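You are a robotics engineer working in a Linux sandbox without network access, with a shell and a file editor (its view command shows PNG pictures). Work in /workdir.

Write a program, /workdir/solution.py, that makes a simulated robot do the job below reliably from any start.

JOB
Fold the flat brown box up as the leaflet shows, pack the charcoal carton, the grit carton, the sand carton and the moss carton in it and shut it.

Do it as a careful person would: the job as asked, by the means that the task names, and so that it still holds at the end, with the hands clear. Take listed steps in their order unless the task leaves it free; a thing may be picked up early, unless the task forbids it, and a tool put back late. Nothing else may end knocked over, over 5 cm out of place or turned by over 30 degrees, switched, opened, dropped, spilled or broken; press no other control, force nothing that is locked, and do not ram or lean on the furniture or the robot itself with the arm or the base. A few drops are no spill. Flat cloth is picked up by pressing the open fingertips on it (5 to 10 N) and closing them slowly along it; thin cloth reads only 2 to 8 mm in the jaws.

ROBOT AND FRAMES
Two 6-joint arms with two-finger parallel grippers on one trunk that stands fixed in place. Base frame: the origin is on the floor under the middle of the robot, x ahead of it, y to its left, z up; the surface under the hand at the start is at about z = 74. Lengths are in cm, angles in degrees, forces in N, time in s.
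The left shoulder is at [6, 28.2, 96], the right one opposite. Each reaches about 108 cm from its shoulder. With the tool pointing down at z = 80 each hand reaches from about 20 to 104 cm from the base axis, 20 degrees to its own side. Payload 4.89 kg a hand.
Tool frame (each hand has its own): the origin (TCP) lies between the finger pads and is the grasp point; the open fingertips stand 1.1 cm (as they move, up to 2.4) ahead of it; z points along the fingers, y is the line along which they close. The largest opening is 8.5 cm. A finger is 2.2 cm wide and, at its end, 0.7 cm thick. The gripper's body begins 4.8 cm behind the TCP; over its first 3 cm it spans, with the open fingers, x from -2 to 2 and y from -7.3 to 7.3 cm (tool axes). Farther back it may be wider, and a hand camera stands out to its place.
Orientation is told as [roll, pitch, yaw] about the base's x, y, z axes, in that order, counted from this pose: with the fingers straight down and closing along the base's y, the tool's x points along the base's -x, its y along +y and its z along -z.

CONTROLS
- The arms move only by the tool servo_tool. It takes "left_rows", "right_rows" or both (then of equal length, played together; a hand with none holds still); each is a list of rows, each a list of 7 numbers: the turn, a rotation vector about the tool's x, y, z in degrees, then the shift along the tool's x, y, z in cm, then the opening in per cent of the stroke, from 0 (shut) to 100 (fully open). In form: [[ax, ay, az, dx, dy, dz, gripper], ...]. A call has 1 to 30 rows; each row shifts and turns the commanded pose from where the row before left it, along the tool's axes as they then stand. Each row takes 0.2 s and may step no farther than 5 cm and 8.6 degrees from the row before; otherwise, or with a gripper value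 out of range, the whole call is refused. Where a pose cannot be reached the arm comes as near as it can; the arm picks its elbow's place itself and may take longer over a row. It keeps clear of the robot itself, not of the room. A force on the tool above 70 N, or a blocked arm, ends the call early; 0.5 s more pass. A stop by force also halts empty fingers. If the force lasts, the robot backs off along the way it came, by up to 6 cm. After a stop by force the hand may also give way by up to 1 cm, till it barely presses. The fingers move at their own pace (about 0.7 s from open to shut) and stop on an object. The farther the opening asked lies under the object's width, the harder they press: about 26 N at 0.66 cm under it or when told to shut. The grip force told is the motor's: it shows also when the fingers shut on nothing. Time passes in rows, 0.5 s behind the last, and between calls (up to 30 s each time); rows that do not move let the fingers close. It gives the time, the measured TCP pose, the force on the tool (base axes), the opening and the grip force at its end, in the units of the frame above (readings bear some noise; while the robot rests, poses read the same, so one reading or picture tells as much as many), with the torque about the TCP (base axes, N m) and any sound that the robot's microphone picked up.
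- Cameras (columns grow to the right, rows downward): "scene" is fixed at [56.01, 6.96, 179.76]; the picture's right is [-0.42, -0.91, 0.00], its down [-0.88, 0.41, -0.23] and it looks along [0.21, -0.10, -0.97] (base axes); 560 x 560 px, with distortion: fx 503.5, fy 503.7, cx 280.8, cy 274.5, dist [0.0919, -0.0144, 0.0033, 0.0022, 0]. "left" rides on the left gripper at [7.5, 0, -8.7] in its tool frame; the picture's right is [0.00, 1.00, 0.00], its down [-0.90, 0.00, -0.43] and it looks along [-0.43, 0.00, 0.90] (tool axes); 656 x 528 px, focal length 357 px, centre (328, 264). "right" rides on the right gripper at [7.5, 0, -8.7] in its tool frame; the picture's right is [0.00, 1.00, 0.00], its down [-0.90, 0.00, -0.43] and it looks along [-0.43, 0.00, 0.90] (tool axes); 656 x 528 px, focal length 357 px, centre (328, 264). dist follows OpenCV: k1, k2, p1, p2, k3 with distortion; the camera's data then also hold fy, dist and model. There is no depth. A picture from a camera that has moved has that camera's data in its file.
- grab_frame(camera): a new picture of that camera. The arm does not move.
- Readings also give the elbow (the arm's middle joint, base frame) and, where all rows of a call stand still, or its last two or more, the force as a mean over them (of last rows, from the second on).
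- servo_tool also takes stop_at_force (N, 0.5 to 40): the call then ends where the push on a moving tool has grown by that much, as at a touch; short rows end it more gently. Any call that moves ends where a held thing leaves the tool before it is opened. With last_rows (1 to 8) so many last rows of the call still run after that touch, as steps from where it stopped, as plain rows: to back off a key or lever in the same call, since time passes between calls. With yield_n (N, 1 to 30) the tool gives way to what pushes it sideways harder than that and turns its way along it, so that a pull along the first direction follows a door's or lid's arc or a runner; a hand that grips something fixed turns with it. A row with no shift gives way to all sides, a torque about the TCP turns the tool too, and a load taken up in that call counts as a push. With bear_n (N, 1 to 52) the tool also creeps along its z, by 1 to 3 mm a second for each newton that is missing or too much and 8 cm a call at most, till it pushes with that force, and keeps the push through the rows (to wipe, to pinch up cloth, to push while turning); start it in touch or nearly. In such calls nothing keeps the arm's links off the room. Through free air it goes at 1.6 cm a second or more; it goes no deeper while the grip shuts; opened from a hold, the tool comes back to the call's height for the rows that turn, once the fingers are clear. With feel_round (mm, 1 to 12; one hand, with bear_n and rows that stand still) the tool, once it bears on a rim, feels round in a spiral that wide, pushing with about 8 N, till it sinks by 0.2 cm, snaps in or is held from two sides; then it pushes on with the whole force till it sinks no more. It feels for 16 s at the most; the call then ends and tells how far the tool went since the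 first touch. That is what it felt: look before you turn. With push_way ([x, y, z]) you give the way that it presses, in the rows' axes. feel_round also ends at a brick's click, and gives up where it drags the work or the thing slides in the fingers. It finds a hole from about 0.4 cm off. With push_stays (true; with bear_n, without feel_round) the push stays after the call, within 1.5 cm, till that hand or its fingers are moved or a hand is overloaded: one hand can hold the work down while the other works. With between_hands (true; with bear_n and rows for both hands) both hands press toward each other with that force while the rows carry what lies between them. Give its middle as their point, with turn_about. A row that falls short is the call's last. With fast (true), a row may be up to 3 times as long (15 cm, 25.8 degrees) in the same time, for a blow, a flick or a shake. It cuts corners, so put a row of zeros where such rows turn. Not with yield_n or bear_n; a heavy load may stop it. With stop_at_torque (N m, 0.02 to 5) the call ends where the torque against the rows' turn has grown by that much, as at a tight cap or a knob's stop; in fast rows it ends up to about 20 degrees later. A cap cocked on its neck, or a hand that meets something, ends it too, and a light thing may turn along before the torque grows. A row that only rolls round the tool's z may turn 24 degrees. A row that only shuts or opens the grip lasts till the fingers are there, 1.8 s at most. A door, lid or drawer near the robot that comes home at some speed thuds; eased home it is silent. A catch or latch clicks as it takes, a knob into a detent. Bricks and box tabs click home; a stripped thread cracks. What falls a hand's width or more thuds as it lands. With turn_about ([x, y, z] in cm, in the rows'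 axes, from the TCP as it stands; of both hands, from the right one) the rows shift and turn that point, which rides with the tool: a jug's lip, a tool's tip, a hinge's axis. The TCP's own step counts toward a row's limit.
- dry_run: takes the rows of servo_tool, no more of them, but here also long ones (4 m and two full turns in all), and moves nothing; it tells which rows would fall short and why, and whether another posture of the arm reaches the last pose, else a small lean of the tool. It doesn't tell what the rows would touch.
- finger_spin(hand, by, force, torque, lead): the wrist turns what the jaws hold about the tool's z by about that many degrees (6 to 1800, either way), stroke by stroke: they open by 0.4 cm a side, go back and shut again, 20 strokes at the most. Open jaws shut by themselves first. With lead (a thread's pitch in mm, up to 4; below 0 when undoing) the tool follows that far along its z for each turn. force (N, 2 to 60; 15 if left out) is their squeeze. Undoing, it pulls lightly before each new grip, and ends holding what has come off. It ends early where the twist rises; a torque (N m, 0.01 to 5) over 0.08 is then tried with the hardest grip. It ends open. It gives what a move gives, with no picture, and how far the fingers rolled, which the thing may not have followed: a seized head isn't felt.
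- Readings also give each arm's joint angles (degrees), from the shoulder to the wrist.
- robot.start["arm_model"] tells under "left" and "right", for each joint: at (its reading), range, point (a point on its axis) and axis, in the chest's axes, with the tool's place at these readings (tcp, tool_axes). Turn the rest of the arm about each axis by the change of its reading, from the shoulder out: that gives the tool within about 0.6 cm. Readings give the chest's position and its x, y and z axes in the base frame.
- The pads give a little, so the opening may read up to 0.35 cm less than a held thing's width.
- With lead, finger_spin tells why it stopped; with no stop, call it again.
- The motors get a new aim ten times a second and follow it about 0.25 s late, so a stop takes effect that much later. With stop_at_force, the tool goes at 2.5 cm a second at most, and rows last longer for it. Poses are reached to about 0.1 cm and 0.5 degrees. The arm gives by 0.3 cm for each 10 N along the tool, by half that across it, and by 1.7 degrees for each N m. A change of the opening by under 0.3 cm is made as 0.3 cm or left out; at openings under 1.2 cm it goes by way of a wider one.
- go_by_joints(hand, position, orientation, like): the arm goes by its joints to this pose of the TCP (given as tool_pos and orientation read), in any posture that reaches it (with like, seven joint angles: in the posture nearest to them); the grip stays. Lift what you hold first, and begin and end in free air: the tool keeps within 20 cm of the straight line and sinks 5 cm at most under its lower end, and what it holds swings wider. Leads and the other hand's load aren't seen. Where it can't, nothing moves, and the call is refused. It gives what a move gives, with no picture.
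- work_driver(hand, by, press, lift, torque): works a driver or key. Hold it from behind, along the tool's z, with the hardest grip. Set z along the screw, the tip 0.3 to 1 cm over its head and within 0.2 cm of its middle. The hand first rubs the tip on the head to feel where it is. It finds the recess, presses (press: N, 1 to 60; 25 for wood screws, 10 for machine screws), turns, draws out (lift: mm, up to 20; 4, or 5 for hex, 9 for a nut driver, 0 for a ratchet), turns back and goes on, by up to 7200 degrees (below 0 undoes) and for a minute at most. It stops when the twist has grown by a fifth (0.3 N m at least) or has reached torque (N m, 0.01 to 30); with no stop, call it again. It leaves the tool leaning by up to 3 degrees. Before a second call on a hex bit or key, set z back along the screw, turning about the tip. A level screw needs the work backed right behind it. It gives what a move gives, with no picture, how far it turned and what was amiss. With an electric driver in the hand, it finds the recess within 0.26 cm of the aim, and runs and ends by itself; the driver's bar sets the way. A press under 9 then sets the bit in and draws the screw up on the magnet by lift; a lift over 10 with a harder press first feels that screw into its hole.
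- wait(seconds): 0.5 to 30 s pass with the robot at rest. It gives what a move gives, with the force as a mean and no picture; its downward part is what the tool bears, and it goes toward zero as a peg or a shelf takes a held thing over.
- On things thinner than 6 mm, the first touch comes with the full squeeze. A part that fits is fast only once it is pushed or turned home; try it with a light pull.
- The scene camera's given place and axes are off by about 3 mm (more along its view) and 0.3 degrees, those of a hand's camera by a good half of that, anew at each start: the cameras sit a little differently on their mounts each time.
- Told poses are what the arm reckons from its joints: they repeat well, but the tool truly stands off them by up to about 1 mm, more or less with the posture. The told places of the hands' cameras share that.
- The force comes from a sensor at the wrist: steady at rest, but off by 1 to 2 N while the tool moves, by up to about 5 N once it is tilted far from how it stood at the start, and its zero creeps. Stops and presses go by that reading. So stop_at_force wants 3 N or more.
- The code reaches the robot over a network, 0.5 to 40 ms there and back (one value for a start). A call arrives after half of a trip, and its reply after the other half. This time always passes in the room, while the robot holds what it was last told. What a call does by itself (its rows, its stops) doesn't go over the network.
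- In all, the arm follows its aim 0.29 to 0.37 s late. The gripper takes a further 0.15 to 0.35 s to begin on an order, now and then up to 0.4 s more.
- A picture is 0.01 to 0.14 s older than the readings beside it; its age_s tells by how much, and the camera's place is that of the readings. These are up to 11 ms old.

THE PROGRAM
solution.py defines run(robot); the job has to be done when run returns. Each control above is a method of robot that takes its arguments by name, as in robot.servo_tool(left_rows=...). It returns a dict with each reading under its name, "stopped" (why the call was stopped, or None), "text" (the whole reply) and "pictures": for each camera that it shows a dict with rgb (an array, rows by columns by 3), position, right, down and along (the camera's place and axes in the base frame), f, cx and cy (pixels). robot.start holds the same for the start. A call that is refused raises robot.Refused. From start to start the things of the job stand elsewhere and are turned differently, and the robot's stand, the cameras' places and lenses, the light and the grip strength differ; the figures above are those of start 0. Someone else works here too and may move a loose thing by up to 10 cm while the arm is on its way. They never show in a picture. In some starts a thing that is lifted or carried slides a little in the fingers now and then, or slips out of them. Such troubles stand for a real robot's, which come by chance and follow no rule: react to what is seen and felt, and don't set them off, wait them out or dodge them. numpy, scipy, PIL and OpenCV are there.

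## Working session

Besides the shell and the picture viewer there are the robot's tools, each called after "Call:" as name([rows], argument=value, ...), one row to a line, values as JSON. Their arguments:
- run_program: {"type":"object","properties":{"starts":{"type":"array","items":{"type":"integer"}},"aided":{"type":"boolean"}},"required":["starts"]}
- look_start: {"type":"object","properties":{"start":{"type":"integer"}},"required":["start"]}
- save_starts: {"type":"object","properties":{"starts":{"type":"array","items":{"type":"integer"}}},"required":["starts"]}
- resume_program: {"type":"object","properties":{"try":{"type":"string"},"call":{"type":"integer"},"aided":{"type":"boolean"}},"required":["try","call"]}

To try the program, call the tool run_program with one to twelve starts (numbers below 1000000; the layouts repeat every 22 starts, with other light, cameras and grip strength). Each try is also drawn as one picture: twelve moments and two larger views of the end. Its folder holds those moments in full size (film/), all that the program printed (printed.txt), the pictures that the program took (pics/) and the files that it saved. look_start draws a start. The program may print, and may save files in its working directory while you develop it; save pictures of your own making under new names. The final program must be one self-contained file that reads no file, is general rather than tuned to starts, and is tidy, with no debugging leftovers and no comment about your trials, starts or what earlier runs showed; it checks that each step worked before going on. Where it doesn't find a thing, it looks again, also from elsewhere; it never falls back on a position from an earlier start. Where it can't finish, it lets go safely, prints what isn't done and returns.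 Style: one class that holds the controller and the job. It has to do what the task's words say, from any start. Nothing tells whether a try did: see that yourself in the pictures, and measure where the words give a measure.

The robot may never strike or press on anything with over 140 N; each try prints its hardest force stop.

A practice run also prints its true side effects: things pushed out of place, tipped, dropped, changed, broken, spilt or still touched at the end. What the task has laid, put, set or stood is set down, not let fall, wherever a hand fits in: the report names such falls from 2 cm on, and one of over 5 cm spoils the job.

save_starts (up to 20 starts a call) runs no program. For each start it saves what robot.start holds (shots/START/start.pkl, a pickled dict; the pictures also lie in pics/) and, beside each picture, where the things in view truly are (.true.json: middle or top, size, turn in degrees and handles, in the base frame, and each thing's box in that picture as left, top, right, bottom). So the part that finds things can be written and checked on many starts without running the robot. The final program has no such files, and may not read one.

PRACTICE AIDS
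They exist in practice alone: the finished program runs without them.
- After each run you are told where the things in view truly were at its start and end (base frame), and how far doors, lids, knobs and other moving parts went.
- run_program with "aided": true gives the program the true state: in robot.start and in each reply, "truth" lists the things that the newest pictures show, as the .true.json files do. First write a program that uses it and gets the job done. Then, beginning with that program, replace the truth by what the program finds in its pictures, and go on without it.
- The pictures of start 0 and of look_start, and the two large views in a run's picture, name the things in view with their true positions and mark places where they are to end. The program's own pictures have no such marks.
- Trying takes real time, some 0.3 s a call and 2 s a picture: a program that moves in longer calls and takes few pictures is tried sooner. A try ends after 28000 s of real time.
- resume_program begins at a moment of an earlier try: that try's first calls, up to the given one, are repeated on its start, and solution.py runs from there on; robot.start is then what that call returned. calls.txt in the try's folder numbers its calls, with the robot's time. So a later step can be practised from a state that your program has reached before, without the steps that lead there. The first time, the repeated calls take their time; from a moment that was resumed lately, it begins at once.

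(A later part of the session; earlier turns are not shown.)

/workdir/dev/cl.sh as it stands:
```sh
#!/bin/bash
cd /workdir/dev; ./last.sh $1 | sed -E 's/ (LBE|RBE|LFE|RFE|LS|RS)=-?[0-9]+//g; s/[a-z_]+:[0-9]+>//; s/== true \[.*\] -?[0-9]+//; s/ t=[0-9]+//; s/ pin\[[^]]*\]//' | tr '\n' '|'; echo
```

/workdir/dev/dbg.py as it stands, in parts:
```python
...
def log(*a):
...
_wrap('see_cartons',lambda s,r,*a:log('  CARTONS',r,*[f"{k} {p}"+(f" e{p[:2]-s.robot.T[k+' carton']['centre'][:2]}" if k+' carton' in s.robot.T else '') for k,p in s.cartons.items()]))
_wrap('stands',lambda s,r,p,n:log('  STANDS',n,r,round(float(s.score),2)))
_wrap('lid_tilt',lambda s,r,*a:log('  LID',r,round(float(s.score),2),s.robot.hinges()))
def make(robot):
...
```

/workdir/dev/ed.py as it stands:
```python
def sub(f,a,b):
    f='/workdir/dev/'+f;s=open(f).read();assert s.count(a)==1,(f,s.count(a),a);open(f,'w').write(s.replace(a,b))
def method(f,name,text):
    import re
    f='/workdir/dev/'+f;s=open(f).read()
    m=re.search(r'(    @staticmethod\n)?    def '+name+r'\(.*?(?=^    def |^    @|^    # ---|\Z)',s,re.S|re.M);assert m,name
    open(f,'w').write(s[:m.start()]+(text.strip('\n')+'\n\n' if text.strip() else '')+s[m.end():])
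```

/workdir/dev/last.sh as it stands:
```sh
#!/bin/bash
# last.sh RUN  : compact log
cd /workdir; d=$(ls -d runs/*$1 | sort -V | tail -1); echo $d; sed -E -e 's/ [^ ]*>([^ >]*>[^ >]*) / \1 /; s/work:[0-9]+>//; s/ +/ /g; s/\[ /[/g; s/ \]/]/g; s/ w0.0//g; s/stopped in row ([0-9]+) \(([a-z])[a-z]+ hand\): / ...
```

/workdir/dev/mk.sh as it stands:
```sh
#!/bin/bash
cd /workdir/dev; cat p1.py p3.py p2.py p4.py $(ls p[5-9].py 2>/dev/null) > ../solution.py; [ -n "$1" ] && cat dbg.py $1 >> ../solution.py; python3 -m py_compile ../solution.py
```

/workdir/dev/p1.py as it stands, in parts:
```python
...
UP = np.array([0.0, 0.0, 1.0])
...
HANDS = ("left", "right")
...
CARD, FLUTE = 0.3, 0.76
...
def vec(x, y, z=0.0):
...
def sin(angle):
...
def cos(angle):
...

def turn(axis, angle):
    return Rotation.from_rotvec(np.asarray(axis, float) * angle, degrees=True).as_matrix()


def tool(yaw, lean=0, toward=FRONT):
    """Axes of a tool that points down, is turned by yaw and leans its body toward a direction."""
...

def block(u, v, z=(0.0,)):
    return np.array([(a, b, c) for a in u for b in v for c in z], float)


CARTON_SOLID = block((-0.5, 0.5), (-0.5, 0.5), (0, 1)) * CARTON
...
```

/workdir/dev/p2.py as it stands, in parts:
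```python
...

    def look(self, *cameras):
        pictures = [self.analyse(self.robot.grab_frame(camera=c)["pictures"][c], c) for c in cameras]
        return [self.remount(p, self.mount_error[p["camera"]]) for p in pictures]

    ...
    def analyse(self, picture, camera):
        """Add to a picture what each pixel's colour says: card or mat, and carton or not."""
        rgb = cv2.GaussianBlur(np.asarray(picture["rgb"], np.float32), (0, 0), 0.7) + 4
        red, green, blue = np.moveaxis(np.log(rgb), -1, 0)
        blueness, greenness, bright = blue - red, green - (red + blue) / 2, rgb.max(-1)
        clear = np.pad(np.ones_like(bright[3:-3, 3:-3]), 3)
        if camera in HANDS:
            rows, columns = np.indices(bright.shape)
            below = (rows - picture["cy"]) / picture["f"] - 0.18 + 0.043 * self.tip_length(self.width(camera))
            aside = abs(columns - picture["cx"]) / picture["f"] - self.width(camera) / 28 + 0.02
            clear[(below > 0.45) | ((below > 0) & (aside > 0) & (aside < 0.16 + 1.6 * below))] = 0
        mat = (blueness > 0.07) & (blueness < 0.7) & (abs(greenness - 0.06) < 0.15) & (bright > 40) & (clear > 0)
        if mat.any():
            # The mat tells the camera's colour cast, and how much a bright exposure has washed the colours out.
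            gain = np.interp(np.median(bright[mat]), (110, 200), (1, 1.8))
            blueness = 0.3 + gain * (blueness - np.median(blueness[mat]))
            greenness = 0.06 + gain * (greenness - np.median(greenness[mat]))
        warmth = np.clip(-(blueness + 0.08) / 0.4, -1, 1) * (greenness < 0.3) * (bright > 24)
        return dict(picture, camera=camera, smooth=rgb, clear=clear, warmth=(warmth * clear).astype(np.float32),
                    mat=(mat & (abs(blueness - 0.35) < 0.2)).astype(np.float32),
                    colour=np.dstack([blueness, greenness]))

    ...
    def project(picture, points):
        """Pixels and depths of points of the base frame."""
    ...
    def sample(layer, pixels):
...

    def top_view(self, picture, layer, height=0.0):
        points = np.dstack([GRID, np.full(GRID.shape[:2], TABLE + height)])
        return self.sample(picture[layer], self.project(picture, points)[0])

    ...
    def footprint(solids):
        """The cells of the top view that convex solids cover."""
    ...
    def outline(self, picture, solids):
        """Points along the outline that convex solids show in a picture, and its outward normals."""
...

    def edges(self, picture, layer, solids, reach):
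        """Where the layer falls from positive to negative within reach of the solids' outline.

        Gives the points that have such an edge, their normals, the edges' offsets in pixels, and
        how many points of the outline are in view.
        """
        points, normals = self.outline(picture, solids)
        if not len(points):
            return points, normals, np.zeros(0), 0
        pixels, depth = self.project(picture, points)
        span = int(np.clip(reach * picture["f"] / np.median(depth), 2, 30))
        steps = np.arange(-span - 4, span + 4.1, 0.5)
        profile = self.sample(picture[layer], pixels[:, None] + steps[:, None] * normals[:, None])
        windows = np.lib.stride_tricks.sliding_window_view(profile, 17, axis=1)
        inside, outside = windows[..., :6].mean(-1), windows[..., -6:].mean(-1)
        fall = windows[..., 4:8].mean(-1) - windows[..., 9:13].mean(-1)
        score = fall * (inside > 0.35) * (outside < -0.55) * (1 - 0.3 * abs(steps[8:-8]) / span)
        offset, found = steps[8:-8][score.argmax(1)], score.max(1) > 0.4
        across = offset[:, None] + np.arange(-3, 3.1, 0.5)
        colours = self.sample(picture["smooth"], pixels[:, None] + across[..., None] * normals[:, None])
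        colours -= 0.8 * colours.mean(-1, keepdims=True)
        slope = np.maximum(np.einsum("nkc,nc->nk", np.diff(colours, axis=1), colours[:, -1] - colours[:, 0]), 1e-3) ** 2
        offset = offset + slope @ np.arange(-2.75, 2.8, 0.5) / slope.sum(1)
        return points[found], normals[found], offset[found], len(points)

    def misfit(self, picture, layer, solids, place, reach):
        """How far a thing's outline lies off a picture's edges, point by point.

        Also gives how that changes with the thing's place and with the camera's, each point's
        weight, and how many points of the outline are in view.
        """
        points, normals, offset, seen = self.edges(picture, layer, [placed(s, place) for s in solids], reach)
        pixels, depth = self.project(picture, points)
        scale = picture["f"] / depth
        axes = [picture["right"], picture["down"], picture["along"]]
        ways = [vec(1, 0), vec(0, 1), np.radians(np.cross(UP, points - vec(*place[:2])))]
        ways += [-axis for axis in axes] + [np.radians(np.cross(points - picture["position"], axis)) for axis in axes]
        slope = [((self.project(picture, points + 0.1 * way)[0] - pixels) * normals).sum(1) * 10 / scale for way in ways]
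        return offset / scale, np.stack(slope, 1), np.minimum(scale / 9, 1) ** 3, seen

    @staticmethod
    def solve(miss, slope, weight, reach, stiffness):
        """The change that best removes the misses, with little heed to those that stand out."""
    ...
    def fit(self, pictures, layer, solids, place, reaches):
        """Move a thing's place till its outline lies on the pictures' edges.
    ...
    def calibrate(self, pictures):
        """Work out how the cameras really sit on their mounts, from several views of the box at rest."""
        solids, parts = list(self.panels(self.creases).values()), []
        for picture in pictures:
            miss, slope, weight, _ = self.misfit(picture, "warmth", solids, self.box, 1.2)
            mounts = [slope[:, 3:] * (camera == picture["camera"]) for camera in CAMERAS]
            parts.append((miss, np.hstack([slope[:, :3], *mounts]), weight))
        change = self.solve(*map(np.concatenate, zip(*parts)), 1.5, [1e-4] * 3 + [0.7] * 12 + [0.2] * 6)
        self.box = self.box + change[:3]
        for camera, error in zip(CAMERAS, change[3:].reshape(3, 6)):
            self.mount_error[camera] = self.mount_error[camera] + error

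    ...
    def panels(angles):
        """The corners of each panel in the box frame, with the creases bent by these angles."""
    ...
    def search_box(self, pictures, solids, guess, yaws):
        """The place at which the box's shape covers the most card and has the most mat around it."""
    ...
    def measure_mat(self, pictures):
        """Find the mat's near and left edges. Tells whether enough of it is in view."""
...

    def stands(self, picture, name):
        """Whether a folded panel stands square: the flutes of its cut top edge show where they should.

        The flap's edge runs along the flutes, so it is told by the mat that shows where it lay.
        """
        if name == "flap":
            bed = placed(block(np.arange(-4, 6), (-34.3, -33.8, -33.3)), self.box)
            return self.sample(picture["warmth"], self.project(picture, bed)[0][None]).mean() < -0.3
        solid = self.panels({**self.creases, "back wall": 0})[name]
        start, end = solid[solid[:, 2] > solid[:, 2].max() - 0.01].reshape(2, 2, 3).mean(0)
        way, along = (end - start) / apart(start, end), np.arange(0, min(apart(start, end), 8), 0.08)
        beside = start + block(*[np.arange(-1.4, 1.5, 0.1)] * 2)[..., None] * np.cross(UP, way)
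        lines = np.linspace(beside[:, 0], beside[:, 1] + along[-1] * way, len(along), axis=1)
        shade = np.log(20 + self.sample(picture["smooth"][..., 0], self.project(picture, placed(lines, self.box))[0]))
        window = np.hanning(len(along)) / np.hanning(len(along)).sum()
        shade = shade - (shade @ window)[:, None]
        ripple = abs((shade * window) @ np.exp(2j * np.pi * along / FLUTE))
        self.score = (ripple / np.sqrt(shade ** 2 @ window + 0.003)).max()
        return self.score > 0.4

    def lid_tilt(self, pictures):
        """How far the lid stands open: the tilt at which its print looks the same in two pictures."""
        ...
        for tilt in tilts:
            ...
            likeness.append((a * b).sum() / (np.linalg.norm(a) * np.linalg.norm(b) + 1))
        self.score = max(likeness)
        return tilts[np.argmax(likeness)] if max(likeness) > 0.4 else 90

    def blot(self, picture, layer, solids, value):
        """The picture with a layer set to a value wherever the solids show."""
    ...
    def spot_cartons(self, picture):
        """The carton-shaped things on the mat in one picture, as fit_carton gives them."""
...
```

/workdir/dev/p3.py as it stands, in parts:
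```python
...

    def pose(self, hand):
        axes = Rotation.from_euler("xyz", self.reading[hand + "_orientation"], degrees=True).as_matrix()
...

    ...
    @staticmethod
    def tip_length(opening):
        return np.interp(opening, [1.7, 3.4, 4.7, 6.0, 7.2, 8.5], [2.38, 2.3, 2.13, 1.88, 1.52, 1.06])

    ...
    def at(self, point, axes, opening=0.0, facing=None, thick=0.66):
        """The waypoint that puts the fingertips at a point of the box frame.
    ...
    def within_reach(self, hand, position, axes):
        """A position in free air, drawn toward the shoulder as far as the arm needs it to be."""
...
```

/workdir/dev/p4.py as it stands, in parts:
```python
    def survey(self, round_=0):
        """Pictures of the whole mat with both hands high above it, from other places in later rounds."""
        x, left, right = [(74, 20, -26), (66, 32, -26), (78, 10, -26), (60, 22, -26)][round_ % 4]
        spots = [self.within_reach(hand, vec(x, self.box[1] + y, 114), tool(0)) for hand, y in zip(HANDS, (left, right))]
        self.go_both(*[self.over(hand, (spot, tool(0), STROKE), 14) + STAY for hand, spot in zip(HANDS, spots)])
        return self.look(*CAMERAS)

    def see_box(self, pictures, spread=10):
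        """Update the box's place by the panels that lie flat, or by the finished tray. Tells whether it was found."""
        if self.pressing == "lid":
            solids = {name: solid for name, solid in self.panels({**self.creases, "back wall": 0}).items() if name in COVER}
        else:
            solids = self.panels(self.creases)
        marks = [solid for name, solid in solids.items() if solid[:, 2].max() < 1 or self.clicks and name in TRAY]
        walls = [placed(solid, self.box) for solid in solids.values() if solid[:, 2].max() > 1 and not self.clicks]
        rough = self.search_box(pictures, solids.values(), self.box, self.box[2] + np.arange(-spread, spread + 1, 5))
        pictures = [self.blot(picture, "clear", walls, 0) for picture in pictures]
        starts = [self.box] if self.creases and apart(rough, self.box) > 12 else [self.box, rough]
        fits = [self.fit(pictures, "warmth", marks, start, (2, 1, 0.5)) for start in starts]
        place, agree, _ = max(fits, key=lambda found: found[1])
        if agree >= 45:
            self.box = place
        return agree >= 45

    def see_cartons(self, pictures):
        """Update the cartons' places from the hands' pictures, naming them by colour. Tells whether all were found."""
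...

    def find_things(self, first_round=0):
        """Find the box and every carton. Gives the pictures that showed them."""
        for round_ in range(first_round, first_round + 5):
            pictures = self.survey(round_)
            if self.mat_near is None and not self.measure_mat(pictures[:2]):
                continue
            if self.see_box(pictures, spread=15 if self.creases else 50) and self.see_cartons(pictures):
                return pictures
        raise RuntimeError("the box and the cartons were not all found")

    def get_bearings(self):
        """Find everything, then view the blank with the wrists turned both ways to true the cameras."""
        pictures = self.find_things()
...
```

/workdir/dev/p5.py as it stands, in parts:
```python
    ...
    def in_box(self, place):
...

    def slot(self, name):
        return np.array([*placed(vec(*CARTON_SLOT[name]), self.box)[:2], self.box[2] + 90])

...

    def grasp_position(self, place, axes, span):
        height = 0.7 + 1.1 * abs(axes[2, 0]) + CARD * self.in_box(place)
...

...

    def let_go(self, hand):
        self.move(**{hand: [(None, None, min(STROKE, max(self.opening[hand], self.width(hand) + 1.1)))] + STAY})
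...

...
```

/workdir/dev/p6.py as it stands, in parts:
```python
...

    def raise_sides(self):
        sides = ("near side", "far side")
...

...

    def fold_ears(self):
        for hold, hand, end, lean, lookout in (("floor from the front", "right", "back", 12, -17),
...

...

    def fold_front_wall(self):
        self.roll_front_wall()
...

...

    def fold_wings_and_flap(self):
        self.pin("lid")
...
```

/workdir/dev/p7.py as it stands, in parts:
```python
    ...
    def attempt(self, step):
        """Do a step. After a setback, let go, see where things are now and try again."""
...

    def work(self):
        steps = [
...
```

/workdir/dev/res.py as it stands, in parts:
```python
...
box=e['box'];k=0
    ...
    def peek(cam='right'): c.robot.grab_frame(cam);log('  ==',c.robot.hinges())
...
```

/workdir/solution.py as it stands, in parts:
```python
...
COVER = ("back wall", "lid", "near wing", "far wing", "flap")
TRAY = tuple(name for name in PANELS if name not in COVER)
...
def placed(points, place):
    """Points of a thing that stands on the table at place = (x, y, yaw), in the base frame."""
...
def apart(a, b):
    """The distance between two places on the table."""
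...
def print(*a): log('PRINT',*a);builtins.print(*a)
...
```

View /workdir/dev/a.png

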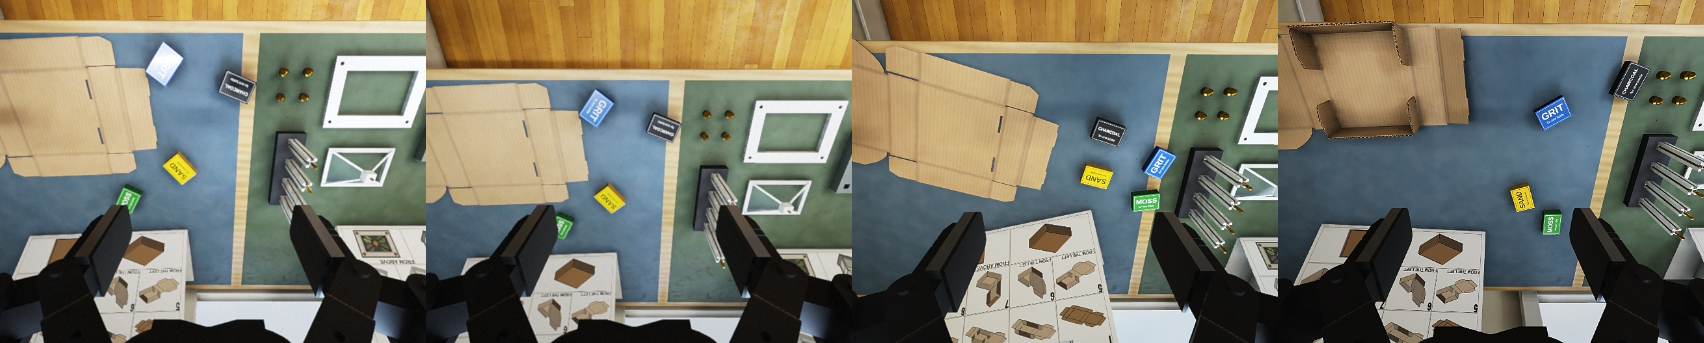

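```bash
cd /workdir/dev && cat > e.py <<'EOF'
from ed import *
method('p4.py','find_things','''    def find_things(self, first_round=0):
        """Find the box and every carton, looking from more and more places. Gives the pictures that it took."""
        taken = []
        for round_ in range(first_round, first_round + 5):
            pictures = self.survey(round_)
            taken += pictures
            if self.mat_near is None and not self.measure_mat(pictures[:2]):
                continue
            if self.see_box(pictures, spread=15 if self.creases else 50) and self.see_cartons(taken):
                return taken
        raise RuntimeError("the box and the cartons were not all found")
''')
sub('p2.py','''        self.score = (ripple / np.sqrt(shade ** 2 @ window + 0.003)).max()
        return self.score > 0.4''','''        return (ripple / np.sqrt(shade ** 2 @ window + 0.003)).max() > 0.4''')
sub('p2.py','        self.score = max(likeness)\n','')
sub('dbg.py',"log('  STANDS',n,r,round(float(s.score),2))","log('  STANDS',n,r)")
sub('dbg.py',"r,round(float(s.score),2),s.robot","r,s.robot")
sub('p2.py','def top_view(self, picture, layer, height=0.0):','def top_view(self, picture, layer):')
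sub('p2.py','TABLE + height)])','TABLE)])')
sub('p2.py','def edges(self, picture, layer, solids, reach):','def edges(self, picture, solids, reach):')
sub('p2.py',"Where the layer falls from positive to negative within reach of the solids' outline.","Where card gives way to mat within reach of the solids' outline.")
sub('p2.py','profile = self.sample(picture[layer],','profile = self.sample(picture["warmth"],')
sub('p2.py','def misfit(self, picture, layer, solids,','def misfit(self, picture, solids,')
sub('p2.py','self.edges(picture, layer, ','self.edges(picture, ')
sub('p2.py',"How far a thing's outline lies","How far the box's outline lies")
sub('p2.py','''        Also gives how that changes with the thing's place and with the camera's, each point's
        weight, and how many points of the outline are in view.
''','''        Also gives how that changes with the box's place and with the camera's, and each point's weight.
''')
sub('p2.py','''        Gives the points that have such an edge, their normals, the edges' offsets in pixels, and
        how many points of the outline are in view.
''','''        Gives the points that have such an edge, their normals and the edges' offsets in pixels.
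''')
sub('p2.py','return points, normals, np.zeros(0), 0','return points, normals, np.zeros(0)')
sub('p2.py','offset[found], len(points)','offset[found]')
sub('p2.py','points, normals, offset, seen = ','points, normals, offset = ')
sub('p2.py','** 3, seen\n','** 3\n')
method('p2.py','fit','''    def fit_box(self, pictures, solids, place):
        """Move the box's place till its outline lies on the pictures' edges. Also gives how many points agree."""
        for reach in (2, 1, 0.5):
            miss, slope, weight = map(np.concatenate, zip(*[self.misfit(p, solids, place, reach) for p in pictures]))
            change = self.solve(miss, slope[:, :3], weight, reach, (0.02, 0.02, 1e-4))
            place = place + change
        return place, int((abs(miss - slope[:, :3] @ change) < 0.3).sum())
''')
sub('p2.py','miss, slope, weight, _ = self.misfit(picture, "warmth", solids','miss, slope, weight = self.misfit(picture, solids')
method('p2.py','blot','''    def blot(self, picture, solids):
        """The picture with the places where the solids show marked as not clear."""
        clear = picture["clear"].copy()
        for solid in solids:
            pixels, depth = self.project(picture, solid)
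            if depth.min() > 2:
                cv2.fillConvexPoly(clear, np.round(cv2.convexHull(pixels)).astype(np.int32), 0)
        return dict(picture, clear=clear)
''')
sub('p2.py',"Add to a picture what each pixel's colour says: card or mat, and carton or not.","Add layers to a picture: which pixels are clear of the fingers, card or mat, and their colours.")
method('p4.py','see_box','''    def see_box(self, pictures, spread=10):
        """Update the box's place by its flat panels, or by the finished tray. Tells whether it was found."""
        solids = self.panels(self.creases)
        if self.pressing == "lid":
            solids = self.panels({**self.creases, "back wall": 0})
            solids = {name: solids[name] for name in COVER}
        marks = [solid for name, solid in solids.items() if solid[:, 2].max() < 1 or self.clicks and name in TRAY]
        walls = [placed(solid, self.box) for solid in solids.values() if solid[:, 2].max() > 1 and not self.clicks]
        rough = self.search_box(pictures, solids.values(), self.box, self.box[2] + np.arange(-spread, spread + 1, 5))
        starts = [self.box] if self.creases and apart(rough, self.box) > 12 else [self.box, rough]
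        pictures = [self.blot(picture, walls) for picture in pictures]
        place, agree = max((self.fit_box(pictures, marks, start) for start in starts), key=lambda fit: fit[1])
        if agree >= 45:
            self.box = place
        return agree >= 45
''')
EOF
python3 e.py; ./mk.sh; awk 'length>120{print NR": "$0}' ../solution.py; python3 -m pyflakes ../solution.py 2>&1 | head
```

```text
192:             target, target_axes, opening = (old if new is None else new for old, new in zip((position, axes, opening), goal))
392:         slope = [((self.project(picture, points + 0.1 * way)[0] - pixels) * normals).sum(1) * 10 / scale for way in ways]
513:         lengthwise, crosswise = (np.einsum("ijc,ijc->ij", slope, slope) for slope in np.gradient(patch, cell, axis=(0, 1)))
514:         grain = (lengthwise - crosswise) / (lengthwise + crosswise + 0.15) * (self.sample(picture["clear"], pixels) > 0.99)
525:         grid = np.dstack([*np.meshgrid(steps, steps, indexing="ij"), np.full((len(steps),) * 2, CARD * self.in_box(place))])
552:             keep = (score == cv2.dilate(score, np.ones((15, 15)))) & (score > 0.3) & (abs(spots - middle) < half).all(-1)
561:         spots = [self.within_reach(hand, vec(x, self.box[1] + y, 114), tool(0)) for hand, y in zip(HANDS, (left, right))]
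583:         sightings = [carton for picture in pictures if picture["camera"] in HANDS for carton in self.spot_cartons(picture)]
747:             in_way = [n for n, p in self.cartons.items() if (cover & self.footprint([placed(CARTON_SOLID, p)])).sum() > 12]
799:             steps = [(0, z) for z in (1.5, 0.5, 0)] + [(s, -0.5) for s in shares] + [(1, z) for z in (-0.5, 0.5, 24, 24)]
800:             ways = [[self.at(spots[i] + (s - 0.1) * travel[i] + (1 - abs(2 * s - 1)) * bend + z * UP, axes[i], facing=UP)
835:         """Bend a flat panel up: push on its edge, and let friction carry the edge along a track of (inward, up) steps."""
1027:             crease, normal = vec(0, -8.65 - 5.3 * cos(wall), CARD / 2 + 5.3 * sin(wall)), vec(0, -sin(angle), -cos(angle))
python3.13: No module named pyflakes
```

```bash
cd /workdir/dev && cat > e.py <<'EOF'
from ed import *
sub('p3.py','''            target, target_axes, opening = (old if new is None else new for old, new in zip((position, axes, opening), goal))
''','''            now = position, axes, opening
            target, target_axes, opening = (old if new is None else new for old, new in zip(now, goal))
''')
sub('p2.py','''        slope = [((self.project(picture, points + 0.1 * way)[0] - pixels) * normals).sum(1) * 10 / scale for way in ways]
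''','''        shifts = [self.project(picture, points + 0.1 * way)[0] - pixels for way in ways]
        slope = [(shift * normals).sum(1) / 0.1 / scale for shift in shifts]
''')
sub('p2.py','''        lengthwise, crosswise = (np.einsum("ijc,ijc->ij", slope, slope) for slope in np.gradient(patch, cell, axis=(0, 1)))
        grain = (lengthwise - crosswise) / (lengthwise + crosswise + 0.15) * (self.sample(picture["clear"], pixels) > 0.99)
''','''        along, across = (np.einsum("ijc,ijc->ij", slope, slope) for slope in np.gradient(patch, cell, axis=(0, 1)))
        grain = (along - across) / (along + across + 0.15) * (self.sample(picture["clear"], pixels) > 0.99)
''')
sub('p2.py','''        grid = np.dstack([*np.meshgrid(steps, steps, indexing="ij"), np.full((len(steps),) * 2, CARD * self.in_box(place))])
''','''        grid = np.concatenate(np.meshgrid(steps, steps, CARD * self.in_box(place), indexing="ij"), -1)
''')
sub('p2.py','''            keep = (score == cv2.dilate(score, np.ones((15, 15)))) & (score > 0.3) & (abs(spots - middle) < half).all(-1)
''','''            on_mat = (abs(spots - middle) < half).all(-1)
            keep = (score == cv2.dilate(score, np.ones((15, 15)))) & (score > 0.3) & on_mat
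''')
sub('p4.py','''        x, left, right = [(74, 20, -26), (66, 32, -26), (78, 10, -26), (60, 22, -26)][round_ % 4]
        spots = [self.within_reach(hand, vec(x, self.box[1] + y, 114), tool(0)) for hand, y in zip(HANDS, (left, right))]
''','''        x, left = [(74, 20), (66, 32), (78, 10), (60, 22)][round_ % 4]
        spots = [self.within_reach(hand, vec(x, self.box[1] + y, 114), tool(0)) for hand, y in zip(HANDS, (left, -26))]
''')
sub('p4.py','''[carton for picture in pictures if picture["camera"] in HANDS for carton in self.spot_cartons(picture)]''','''[carton for p in pictures if p["camera"] in HANDS for carton in self.spot_cartons(p)]''')
sub('p4.py','''            if self.see_box(pictures, spread=15 if self.creases else 50) and self.see_cartons(taken):
''','''            under_lid = "lid" in self.creases
            if self.see_box(pictures, spread=15 if self.creases else 50) and (under_lid or self.see_cartons(taken)):
''')
sub('p5.py','''            in_way = [n for n, p in self.cartons.items() if (cover & self.footprint([placed(CARTON_SOLID, p)])).sum() > 12]
''','''            in_way = [name for name, place in self.cartons.items()
                      if (cover & self.footprint([placed(CARTON_SOLID, place)])).sum() > 12]
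''')
sub('p6.py','''            steps = [(0, z) for z in (1.5, 0.5, 0)] + [(s, -0.5) for s in shares] + [(1, z) for z in (-0.5, 0.5, 24, 24)]
            ways = [[self.at(spots[i] + (s - 0.1) * travel[i] + (1 - abs(2 * s - 1)) * bend + z * UP, axes[i], facing=UP)
                     for s, z in steps] for i in (0, 1)]
''','''            steps = [(0, 1.5), (0, 0.5), (0, 0), *((s, -0.5) for s in shares), (1, -0.5), (1, 0.5), (1, 24), (1, 24)]
            points = [spots + (s - 0.1) * travel + (1 - abs(2 * s - 1)) * bend + z * UP for s, z in steps]
            ways = [[self.at(pair[i], axes[i], facing=UP) for pair in points] for i in (0, 1)]
''')
sub('p6.py','Bend a flat panel up: push on its edge, and let friction carry the edge along a track of (inward, up) steps.','Bend a flat panel up: push on its edge, and let friction carry it along a track of (inward, up) steps.')
sub('p7.py','''            crease, normal = vec(0, -8.65 - 5.3 * cos(wall), CARD / 2 + 5.3 * sin(wall)), vec(0, -sin(angle), -cos(angle))
''','''            crease = vec(0, -8.65 - 5.3 * cos(wall), CARD / 2 + 5.3 * sin(wall))
            normal = vec(0, -sin(angle), -cos(angle))
''')
EOF
python3 e.py; ./mk.sh x2.py; sh allmock.sh; grep -m1 'shut:' ../runs/070_start50/log.txt | cut -c1-60; N=$(( $(grep -m1 'shut:' ../runs/070_start50/log.txt | cut -d' ' -f1) - 1 )); echo $N; python3 res.py 070_start50 $N <<'E'
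c.box=c.box+(0,2.0,0)
log(c.attempt(c.shut))
peek('left')
E
```

```text
15: call 138 ['left'] gap 44.1 err 0.0 elbow 59 post 2.1 w5 1.00 wall 31 tab 6.6 attempt:1080 pack:784 shift:61 shift_carton:724 pick:684 go:227 
15: call 139 ['left'] gap 44.9 err 0.0 elbow 61 post 2.1 w5 1.00 wall 31 tab 4.1 attempt:1080 pack:784 shift:61 shift_carton:724 pick:685 
15: call 141 ['left'] gap 13.0 err 0.0 elbow 52 post 2.4 w5 1.00 wall 31 tab 7.3 attempt:1080 pack:784 shift:61 shift_carton:725 carry:708 
208 t=439 work:1093>attempt:1072>shut:1034 l [0.05 9.66 4.47
207
070_start50 [69.51  2.65  0.83] {'near side': 90, 'far side': 90, 'near back ear': 90, 'far back ear': 90, 'near front ear': 90, 'far front ear': 90, 'wall top': 90, 'front wall': 90, 'inner wall': 90, 'back wall': 22, 'near wing': 90, 'far wing': 90, 'flap': 90} None
```

Call:
resume_program(try="070_start50", call=207, aided=true)

```text
start 50: the program ran to its end; ended at 470 s after 15 calls; force stops 0; side effects: none; picture: runs/071_start50/film.png
truly, at the start (base frame, cm): flat brown box middle [77.9, -4.3, 74.1], turned -151.0 degrees; charcoal carton middle [78.3, 20.2, 75.0], turned -8.0 degrees; flat brown box inside top [78.0, -4.5, 74.3], turned -151.0 degrees; grit carton middle [87.6, 17.5, 75.0], turned 172.0 degrees; sand carton middle [81.6, 28.9, 75.0], turned -57.0 degrees; moss carton middle [98.3, 20.9, 75.0], turned -51.0 degrees; flat brown box right side middle [68.1, -9.8, 74.1], turned to -0.0 degrees (shut 90.0, open 0.0); flat brown box right back ear middle [73.5, -19.7, 74.1], turned to 0.0 degrees (shut 90.0, open 0.0); flat brown box right front ear middle [62.6, 0.0, 74.1], turned to -0.0 degrees (shut 90.0, open 0.0); flat brown box back wall middle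 [83.5, -14.2, 74.1], turned to -0.0 degrees (shut 90.0, open 0.0); flat brown box right lid wing middle [79.9, -29.0, 74.1], turned to 0.0 degrees (shut 90.0, open 0.0); finial middle [68.2, 38.4, 75.4], turned -90.0 degrees; flat brown box front wall middle [72.4, 5.6, 74.1], turned to -0.0 degrees (shut 90.0, open 0.0); finial middle [68.2, 43.0, 75.4], turned -90.0 degrees; corner post middle [81.8, 41.5, 81.9], turned -90.0 degrees; finial middle [72.8, 38.4, 75.4], turned -90.0 degrees
truly, at the end (base frame, cm): flat brown box middle [69.5, 4.7, 74.1], turned -179.0 degrees; flat brown box lid middle [69.6, 3.9, 79.7], turned to 90.9 degrees (shut 90.0, open 0.0); flat brown box wall top middle [69.4, 13.0, 79.5], turned to 88.4 degrees (shut 90.0, open 0.0); flat brown box right lid wing middle [61.3, 4.2, 77.6], turned to 89.4 degrees (shut 90.0, open 0.0); flat brown box right side middle [60.9, 4.5, 76.8], turned to 90.0 degrees (shut 90.0, open 0.0); flat brown box lid flap middle [69.4, 12.2, 77.7], turned to 88.6 degrees (shut 90.0, open 0.0); flat brown box back wall middle [69.7, -4.1, 76.8], turned to 87.5 degrees (shut 90.0, open 0.0); flat brown box right back ear middle [63.9, -3.8, 76.8], turned to 89.5 degrees (shut 90.0, open 0.0); flat brown box left lid wing middle [77.7, 4.4, 77.6], turned to 91.3 degrees (shut 90.0, open 0.0); flat brown box inner wall middle [69.4, 12.6, 76.9], turned to 90.9 degrees (shut 90.0, open 0.0); flat brown box front wall middle [69.4, 13.3, 76.8], turned to 89.5 degrees (shut 90.0, open 0.0); flat brown box right front ear middle [63.7, 12.9, 76.8], turned to 89.6 degrees (shut 90.0, open 0.0); flat brown box left side middle [78.2, 4.8, 76.8], turned to 89.9 degrees (shut 90.0, open 0.0); finial middle [68.2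, 38.4, 75.4], turned -90.0 degrees; finial middle [72.8, 38.4, 75.4], turned -90.0 degrees; corner post middle [81.8, 41.5, 81.9], turned -90.0 degrees
truly, parts that move: flat brown box right side turns from 90 (shut) to 0 (open) degrees: -0 at the start, -0.6 to 161.2 on the way, 90 at the end; flat brown box right back ear turns from 90 (shut) to 0 (open) degrees: 0 at the start, -78.8 to 163.3 on the way, 89.5 at the end; flat brown box right front ear turns from 90 (shut) to 0 (open) degrees: -0 at the start, -78.8 to 166.1 on the way, 89.6 at the end; flat brown box back wall turns from 90 (shut) to 0 (open) degrees: -0 at the start, -0.2 to 91.2 on the way, 87.5 at the end; flat brown box right lid wing turns from 90 (shut) to 0 (open) degrees: 0 at the start, 0 to 166.5 on the way, 89.4 at the end; flat brown box front wall turns from 90 (shut) to 0 (open) degrees: -0 at the start, -0.1 to 90.5 on the way, 89.5 at the end; flat brown box wall top turns from 90 (shut) to 0 (open) degrees: -0 at the start, -0 to 98.3 on the way, 88.4 at the end; flat brown box inner wall turns from 90 (shut) to 0 (open) degrees: -0 at the start, -0.6 to 109.1 on the way, 90.9 at the end
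```

```bash
cd /workdir/dev && ./cl.sh start50 | tr '|' '\n' | grep -E 'LID|BOX|PRINT|==|True|False|STOP' | cut -c1-150
```

```text
 LID 0.5 true [69.5, 4.7, 74.1] 1 BW=88 IW=91 LLW=91 L=91 LF=89 RLW=89 WT=88
True
```

```bash
cd /workdir/dev && python3 res.py 070_start50 207 <<'E'
g=c.go;n=[0]
def go(*a,**k):
    g(*a,**k);n[0]+=1
    if n[0]==2: raise RuntimeError('test')
c.go=go
log(c.attempt(c.shut))
peek('left')
E
```

```text
070_start50 [69.51  2.65  0.83] {'near side': 90, 'far side': 90, 'near back ear': 90, 'far back ear': 90, 'near front ear': 90, 'far front ear': 90, 'wall top': 90, 'front wall': 90, 'inner wall': 90, 'back wall': 22, 'near wing': 90, 'far wing': 90, 'flap': 90} None
```

Call:
resume_program(try="070_start50", call=207, aided=true)

```text
start 50: the program ran to its end; ended at 493 s after 26 calls; force stops 0; side effects: none; picture: runs/072_start50/film.png
truly, at the start (base frame, cm): flat brown box middle [77.9, -4.3, 74.1], turned -151.0 degrees; charcoal carton middle [78.3, 20.2, 75.0], turned -8.0 degrees; flat brown box inside top [78.0, -4.5, 74.3], turned -151.0 degrees; grit carton middle [87.6, 17.5, 75.0], turned 172.0 degrees; sand carton middle [81.6, 28.9, 75.0], turned -57.0 degrees; moss carton middle [98.3, 20.9, 75.0], turned -51.0 degrees; flat brown box right side middle [68.1, -9.8, 74.1], turned to -0.0 degrees (shut 90.0, open 0.0); flat brown box right back ear middle [73.5, -19.7, 74.1], turned to 0.0 degrees (shut 90.0, open 0.0); flat brown box right front ear middle [62.6, 0.0, 74.1], turned to -0.0 degrees (shut 90.0, open 0.0); flat brown box back wall middle [83.5, -14.2, 74.1], turned to -0.0 degrees (shut 90.0, open 0.0); flat brown box right lid wing middle [79.9, -29.0, 74.1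], turned to 0.0 degrees (shut 90.0, open 0.0); finial middle [68.2, 38.4, 75.4], turned -90.0 degrees; flat brown box front wall middle [72.4, 5.6, 74.1], turned to -0.0 degrees (shut 90.0, open 0.0); finial middle [68.2, 43.0, 75.4], turned -90.0 degrees; corner post middle [81.8, 41.5, 81.9], turned -90.0 degrees; finial middle [72.8, 38.4, 75.4], turned -90.0 degrees
truly, at the end (base frame, cm): flat brown box middle [69.5, 2.7, 74.1], turned -179.0 degrees; flat brown box lid middle [69.5, 2.0, 79.7], turned to 90.9 degrees (shut 90.0, open 0.0); flat brown box wall top middle [69.4, 11.0, 79.5], turned to 88.6 degrees (shut 90.0, open 0.0); flat brown box right lid wing middle [61.3, 2.3, 77.6], turned to 89.4 degrees (shut 90.0, open 0.0); flat brown box right side middle [60.9, 2.6, 76.8], turned to 90.1 degrees (shut 90.0, open 0.0); flat brown box lid flap middle [69.4, 10.2, 77.7], turned to 88.6 degrees (shut 90.0, open 0.0); flat brown box back wall middle [69.7, -6.1, 76.8], turned to 87.5 degrees (shut 90.0, open 0.0); flat brown box right back ear middle [63.9, -5.7, 76.8], turned to 89.5 degrees (shut 90.0, open 0.0); flat brown box left lid wing middle [77.7, 2.5, 77.6], turned to 91.3 degrees (shut 90.0, open 0.0); flat brown box inner wall middle [69.4, 10.7, 76.9], turned to 90.7 degrees (shut 90.0, open 0.0); flat brown box front wall middle [69.4, 11.4, 76.8], turned to 89.5 degrees (shut 90.0, open 0.0); flat brown box right front ear middle [63.7, 11.0, 76.8], turned to 89.6 degrees (shut 90.0, open 0.0); flat brown box left side middle [78.2, 2.8, 76.8], turned to 89.9 degrees (shut 90.0, open 0.0); finial middle [68.2, 38.4, 75.4], turned -90.0 degrees; finial middle [72.8, 38.4, 75.4], turned -90.0 degrees; leaflet middle [112.7, -17.2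, 87.3], turned -74.0 degrees
truly, parts that move: flat brown box right side turns from 90 (shut) to 0 (open) degrees: -0 at the start, -0 to 90.2 on the way, 90.1 at the end; flat brown box right back ear turns from 90 (shut) to 0 (open) degrees: 0 at the start, 0 to 89.5 on the way, 89.5 at the end; flat brown box right front ear turns from 90 (shut) to 0 (open) degrees: -0 at the start, -0 to 89.6 on the way, 89.6 at the end; flat brown box back wall turns from 90 (shut) to 0 (open) degrees: -0 at the start, -0 to 87.5 on the way, 87.5 at the end; flat brown box right lid wing turns from 90 (shut) to 0 (open) degrees: 0 at the start, 0 to 89.5 on the way, 89.4 at the end; flat brown box front wall turns from 90 (shut) to 0 (open) degrees: -0 at the start, -0 to 89.5 on the way, 89.5 at the end; flat brown box lid flap turns from 90 (shut) to 0 (open) degrees: 82.3 at the start, 82.3 to 112.4 on the way, 88.6 at the end; flat brown box left lid wing turns from 90 (shut) to 0 (open) degrees: 91.3 at the start, 91.3 to 91.3 on the way, 91.3 at the end
Setback: test.
```

```bash
cd /workdir/dev && ./cl.sh start50 | tr '|' '\n' | grep -E 'LID|BOX|PRINT|==|True|False|STOP' | cut -c1-150
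```

```text
PRINT Setback: test.
 BOX True [69.52 2.69 0.92] true [69.5, 2.7, 74.1] 1 IW=91 LLW=91 L=36 LF=82 RLW=89 WT=89
 LID 0.5 true [69.5, 2.7, 74.1] 1 BW=88 IW=91 LLW=91 L=91 LF=89 RLW=89 WT=89
True
```

```bash
cd /workdir/dev && cat > e.py <<'EOF'
from ed import *
def doc(f,head,text,ind='        '):
    sub(f,head+'\n',head+'\n'+ind+'"""'+text+'"""\n')
doc('p1.py','def turn(axis, angle):','The matrix that turns about a unit axis by an angle.','    ')
doc('p1.py','def block(u, v, z=(0.0,)):','All points with these coordinates, such as the corners of a block.','    ')
doc('p3.py','    def pose(self, hand):',"A tool's measured position, and its axes as columns.")
doc('p3.py','    def tip_length(opening):','How far the fingertips stand ahead of the TCP.')
doc('p2.py','    def look(self, *cameras):',"New pictures, analysed and corrected for how their cameras sit.")
doc('p5.py','    def slot(self, name):',"The place that a carton is to have in the box.")
doc('p5.py','    def grasp_position(self, place, axes, span):',"Where the TCP is while the fingers hold a carton that lies at a place.")
doc('p5.py','    def let_go(self, hand):',"Open the fingers a little and lift them away.")
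doc('p6.py','    def raise_sides(self):',"Fold both sides up. Their ears end splayed outward.")
doc('p6.py','    def fold_ears(self):',"Fold the four ears in, each hand those at its own end while the other holds the floor.")
doc('p6.py','    def fold_front_wall(self):',"Raise the front wall, roll it over the ears and lock it.")
doc('p6.py','    def fold_wings_and_flap(self):',"Fold the lid's two wings and its flap in while the left hand holds the lid flat.")
doc('p7.py','    def work(self):',"Do the steps in the leaflet's order, each only after the one before has worked.")
sub('p2.py','''    def stands(self, picture, name):
''','''    def stands(self, picture, name):
''')
EOF
python3 e.py; ./mk.sh; cp ../solution.py final_v1.py; wc -l ../solution.py; awk 'length>120' ../solution.py; python3 - <<'E'
import ast,re
s=open('/workdir/solution.py').read();t=ast.parse(s)
names=[n.name for n in ast.walk(t) if isinstance(n,ast.FunctionDef)]+[x.id for n in t.body if isinstance(n,ast.Assign) for x in ast.walk(n.targets[0]) if isinstance(x,ast.Name)]
print('unused',[n for n in names if len(re.findall(r'\b'+n+r'\b',s))<2])
for f in ast.walk(t):
    if isinstance(f,ast.FunctionDef):
        st={x.id for x in ast.walk(f) if isinstance(x,ast.Name) and isinstance(x.ctx,ast.Store)}|{a.arg for a in f.args.args};ld={x.id for x in ast.walk(f) if isinstance(x,ast.Name) and isinstance(x.ctx,ast.Load)}
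        if st-ld-{'_','self'}: print(f.name,st-ld-{'_','self'})
E
```

```text
1121 ../solution.py
unused ['__init__']
```

Call:
run_program(starts=[1101,1107,1108,1121,1120,1105,1109,1110,1112,1113,1114])

```text
start 1101: the program ran to its end; ended at 576 s after 315 calls; force stops 1, the hardest at 70 N; side effects: none; picture: runs/073_start1101/film.png
truly, at the start (base frame, cm): flat brown box middle [73.1, -14.1, 74.1], turned -170.0 degrees; charcoal carton middle [69.2, 13.2, 75.0], turned -4.0 degrees; flat brown box inside top [73.1, -14.2, 74.3], turned -170.0 degrees; grit carton middle [81.9, 13.0, 75.0], turned 149.0 degrees; sand carton middle [68.2, 25.5, 75.0], turned -3.0 degrees; moss carton middle [100.3, 4.1, 75.0], turned -60.0 degrees; corner post middle [81.8, 36.5, 81.9], turned -90.0 degrees; finial middle [72.8, 33.4, 75.4], turned -90.0 degrees; finial middle [68.2, 33.4, 75.4], turned -90.0 degrees; corner post middle [86.4, 36.5, 81.9], turned -90.0 degrees; finial middle [72.8, 38.0, 75.4], turned -90.0 degrees; finial middle [68.2, 38.0, 75.4], turned -90.0 degrees; corner post middle [91.0, 36.5, 81.9], turned -90.0 degrees; post holder middle [88.7, 36.5, 75.1], turned -90.0 degrees; top frame middle [72.2, 52.2, 74.5], turned -90.0 degrees; corner post middle [95.6, 36.5, 81.9], turned -90.0 degrees
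truly, at the end (base frame, cm): flat brown box middle [70.2, -7.4, 74.1], turned -179.0 degrees; charcoal carton middle [73.4, -11.4, 75.3], turned -89.0 degrees; flat brown box inside top [70.2, -7.6, 74.3], turned -179.0 degrees; grit carton middle [66.9, -11.2, 75.3], turned 91.0 degrees; sand carton middle [73.4, -4.0, 75.3], turned -88.0 degrees; moss carton middle [107.2, 9.3, 75.0], turned -60.0 degrees; flat brown box lid flap middle [70.5, -35.7, 84.1], turned to 82.2 degrees (shut 90.0, open 0.0); flat brown box left lid wing middle [78.5, -28.1, 81.1], turned to 91.5 degrees (shut 90.0, open 0.0); flat brown box right lid wing middle [62.2, -28.3, 81.1], turned to 90.0 degrees (shut 90.0, open 0.0); flat brown box lid middle [70.4, -28.6, 79.1], turned to -1.3 degrees (shut 90.0, open 0.0); flat brown box wall top middle [70.1, 0.9, 79.5], turned to 88.3 degrees (shut 90.0, open 0.0); flat brown box front wall middle [70.1, 1.3, 76.8], turned to 89.5 degrees (shut 90.0, open 0.0); flat brown box inner wall middle [70.1, 0.6, 76.9], turned to 90.9 degrees (shut 90.0, open 0.0); flat brown box right front ear middle [64.4, 0.9, 76.8], turned to 89.6 degrees (shut 90.0, open 0.0); flat brown box left back ear middle [75.9, -15.8, 76.8], turned to 87.9 degrees (shut 90.0, open 0.0); corner post middle [81.8, 36.5, 81.9], turned -90.0 degrees
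truly, parts that move: flat brown box lid turns from 90 (shut) to 0 (open) degrees: 0 at the start, -1.6 to 4.9 on the way, -1.3 at the end; flat brown box right lid wing turns from 90 (shut) to 0 (open) degrees: 0 at the start, 0 to 167.6 on the way, 90 at the end; flat brown box inner wall turns from 90 (shut) to 0 (open) degrees: -0 at the start, -0.6 to 110 on the way, 90.9 at the end; flat brown box back wall turns from 90 (shut) to 0 (open) degrees: -0 at the start, -0.1 to 91 on the way, 22.2 at the end; flat brown box wall top turns from 90 (shut) to 0 (open) degrees: -0 at the start, -0 to 98.3 on the way, 88.3 at the end; flat brown box lid flap turns from 90 (shut) to 0 (open) degrees: 0 at the start, 0 to 153.2 on the way, 82.2 at the end; flat brown box left lid wing turns from 90 (shut) to 0 (open) degrees: 0 at the start, 0 to 170.3 on the way, 91.5 at the end; flat brown box right back ear turns from 90 (shut) to 0 (open) degrees: 0 at the start, -78.9 to 167.3 on the way, 88.7 at the end
Setback: the right hand was held up (stopped in row 4 (left hand): the force on the tool passed its limit at 70 N (the readings are from after the stop); the commanded pose is now the measured one).
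Setback: the box and the cartons were not all found.
Setback: the moss carton is out of reach.
Setback: the box and the cartons were not all found.
Setback: the box and the cartons were not all found.
Not done: packing the cartons, shutting the lid.

start 1107: the program ran to its end; ended at 487 s after 242 calls; force stops 0; side effects: none; picture: runs/073_start1107/film.png
truly, at the start (base frame, cm): flat brown box middle [83.4, -17.3, 74.1], turned -164.0 degrees; charcoal carton middle [73.6, 8.0, 75.0], turned -117.0 degrees; flat brown box inside top [83.4, -17.5, 74.3], turned -164.0 degrees; grit carton middle [87.6, 18.1, 75.0], turned -14.0 degrees; sand carton middle [93.6, 7.9, 75.0], turned 78.0 degrees; moss carton middle [72.9, 20.7, 75.0], turned 161.0 degrees; flat brown box right front ear middle [69.5, -9.5, 74.1], turned to -0.0 degrees (shut 90.0, open 0.0); finial middle [73.2, 28.4, 75.4], turned -90.0 degrees; finial middle [73.2, 33.0, 75.4], turned -90.0 degrees; flat brown box right side middle [72.5, -20.4, 74.1], turned to -0.0 degrees (shut 90.0, open 0.0); finial middle [77.8, 28.4, 75.4], turned -90.0 degrees; corner post middle [86.8, 31.5, 81.9], turned -90.0 degrees; finial middle [77.8, 33.0, 75.4], turned -90.0 degrees; corner post middle [91.4, 31.5, 81.9], turned -90.0 degrees; flat brown box right back ear middle [75.5, -31.2, 74.1], turned to 0.0 degrees (shut 90.0, open 0.0); flat brown box front wall middle [80.4, -6.4, 74.1], turned to -0.0 degrees (shut 90.0, open 0.0)
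truly, at the end (base frame, cm): flat brown box middle [74.9, -9.2, 74.1], turned -179.0 degrees; flat brown box lid middle [74.9, -9.9, 79.7], turned to 91.0 degrees (shut 90.0, open 0.0); flat brown box wall top middle [74.8, -0.8, 79.5], turned to 87.8 degrees (shut 90.0, open 0.0); flat brown box right lid wing middle [66.7, -9.6, 77.6], turned to 89.4 degrees (shut 90.0, open 0.0); flat brown box right side middle [66.2, -9.2, 76.8], turned to 90.2 degrees (shut 90.0, open 0.0); flat brown box lid flap middle [74.8, -1.6, 77.7], turned to 88.5 degrees (shut 90.0, open 0.0); flat brown box back wall middle [75.0, -17.9, 76.8], turned to 87.5 degrees (shut 90.0, open 0.0); flat brown box right back ear middle [69.2, -17.6, 76.8], turned to 89.5 degrees (shut 90.0, open 0.0); flat brown box left lid wing middle [83.1, -9.4, 77.6], turned to 90.7 degrees (shut 90.0, open 0.0); flat brown box inner wall middle [74.8, -1.2, 76.9], turned to 91.4 degrees (shut 90.0, open 0.0); flat brown box front wall middle [74.8, -0.5, 76.8], turned to 89.5 degrees (shut 90.0, open 0.0); flat brown box right front ear middle [69.1, -0.9, 76.8], turned to 89.6 degrees (shut 90.0, open 0.0); flat brown box left side middle [83.5, -9.1, 76.8], turned to 90.2 degrees (shut 90.0, open 0.0); finial middle [73.2, 28.4, 75.4], turned -90.0 degrees; finial middle [77.8, 28.4, 75.4], turned -90.0 degrees; leaflet middle [118.0, -30.7, 87.3], turned -88.0 degrees
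truly, parts that move: flat brown box right front ear turns from 90 (shut) to 0 (open) degrees: -0 at the start, -78.9 to 167 on the way, 89.6 at the end; flat brown box right side turns from 90 (shut) to 0 (open) degrees: -0 at the start, -0.5 to 161.2 on the way, 90.2 at the end; flat brown box right back ear turns from 90 (shut) to 0 (open) degrees: 0 at the start, -78.8 to 164.6 on the way, 89.5 at the end; flat brown box front wall turns from 90 (shut) to 0 (open) degrees: -0 at the start, -0 to 90.6 on the way, 89.5 at the end; flat brown box right lid wing turns from 90 (shut) to 0 (open) degrees: 0 at the start, -0.2 to 166.5 on the way, 89.4 at the end; flat brown box inner wall turns from 90 (shut) to 0 (open) degrees: -0 at the start, -0 to 109.4 on the way, 91.4 at the end; flat brown box back wall turns from 90 (shut) to 0 (open) degrees: -0 at the start, -0.5 to 91 on the way, 87.5 at the end; flat brown box wall top turns from 90 (shut) to 0 (open) degrees: -0 at the start, -0 to 98.2 on the way, 87.8 at the end
The box is folded, packed and shut.

start 1108: the program ran to its end; ended at 507 s after 246 calls; force stops 1, the hardest at 70 N; side effects: none; picture: runs/073_start1108/film.png
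truly, at the start (base frame, cm): flat brown box middle [75.6, -1.2, 74.1], turned -162.0 degrees; charcoal carton middle [71.0, 27.0, 75.0], turned 168.0 degrees; flat brown box inside top [75.7, -1.4, 74.3], turned -162.0 degrees; grit carton middle [85.0, 31.0, 75.0], turned -104.0 degrees; sand carton middle [101.7, 23.0, 75.0], turned -171.0 degrees; moss carton middle [91.0, 17.3, 75.0], turned 6.0 degrees; flat brown box right back ear middle [68.4, -15.5, 74.1], turned to 0.0 degrees (shut 90.0, open 0.0); flat brown box right side middle [64.9, -4.8, 74.1], turned to -0.0 degrees (shut 90.0, open 0.0); finial middle [68.2, 43.4, 75.4], turned -90.0 degrees; flat brown box right lid wing middle [72.9, -25.8, 74.1], turned to 0.0 degrees (shut 90.0, open 0.0); finial middle [72.8, 43.4, 75.4], turned -90.0 degrees; flat brown box back wall middle [79.2, -12.0, 74.1], turned to -0.0 degrees (shut 90.0, open 0.0); flat brown box inner wall middle [70.2, 15.1, 74.1], turned to -0.0 degrees (shut 90.0, open 0.0); flat brown box right front ear middle [61.4, 5.9, 74.1], turned to -0.0 degrees (shut 90.0, open 0.0); flat brown box wall top middle [71.1, 12.3, 74.1], turned to -0.0 degrees (shut 90.0, open 0.0); flat brown box lid middle [82.5, -22.3, 74.1], turned to 0.0 degrees (shut 90.0, open 0.0)
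truly, at the end (base frame, cm): flat brown box middle [69.7, 5.7, 74.1], turned -179.0 degrees; flat brown box lid middle [69.7, 5.0, 79.7], turned to 91.0 degrees (shut 90.0, open 0.0); flat brown box wall top middle [69.6, 14.1, 79.5], turned to 88.4 degrees (shut 90.0, open 0.0); flat brown box right lid wing middle [61.5, 5.3, 77.6], turned to 90.3 degrees (shut 90.0, open 0.0); flat brown box right side middle [61.0, 5.6, 76.8], turned to 89.6 degrees (shut 90.0, open 0.0); flat brown box lid flap middle [69.6, 13.2, 77.7], turned to 88.5 degrees (shut 90.0, open 0.0); flat brown box back wall middle [69.7, -3.1, 76.8], turned to 87.5 degrees (shut 90.0, open 0.0); flat brown box right back ear middle [64.0, -2.7, 76.8], turned to 89.5 degrees (shut 90.0, open 0.0); flat brown box left lid wing middle [77.8, 5.4, 77.6], turned to 91.6 degrees (shut 90.0, open 0.0); flat brown box inner wall middle [69.6, 13.7, 76.9], turned to 90.8 degrees (shut 90.0, open 0.0); flat brown box front wall middle [69.6, 14.4, 76.8], turned to 89.5 degrees (shut 90.0, open 0.0); flat brown box right front ear middle [63.9, 14.0, 76.8], turned to 89.6 degrees (shut 90.0, open 0.0); flat brown box left side middle [78.3, 5.8, 76.8], turned to 89.5 degrees (shut 90.0, open 0.0); finial middle [68.2, 43.4, 75.4], turned -90.0 degrees; finial middle [72.8, 43.4, 75.4], turned -90.0 degrees; leaflet middle [111.4, -4.0, 87.3], turned -92.0 degrees
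truly, parts that move: flat brown box right back ear turns from 90 (shut) to 0 (open) degrees: 0 at the start, -78.8 to 167.9 on the way, 89.5 at the end; flat brown box right side turns from 90 (shut) to 0 (open) degrees: -0 at the start, -0.8 to 161.1 on the way, 89.6 at the end; flat brown box right lid wing turns from 90 (shut) to 0 (open) degrees: 0 at the start, -0.3 to 167.8 on the way, 90.3 at the end; flat brown box back wall turns from 90 (shut) to 0 (open) degrees: -0 at the start, -0.2 to 91.2 on the way, 87.5 at the end; flat brown box inner wall turns from 90 (shut) to 0 (open) degrees: -0 at the start, -0 to 109 on the way, 90.8 at the end; flat brown box right front ear turns from 90 (shut) to 0 (open) degrees: -0 at the start, -78.8 to 165.2 on the way, 89.6 at the end; flat brown box wall top turns from 90 (shut) to 0 (open) degrees: -0 at the start, -0 to 97.2 on the way, 88.4 at the end; flat brown box lid turns from 90 (shut) to 0 (open) degrees: 0 at the start, -3 to 91.6 on the way, 91 at the end
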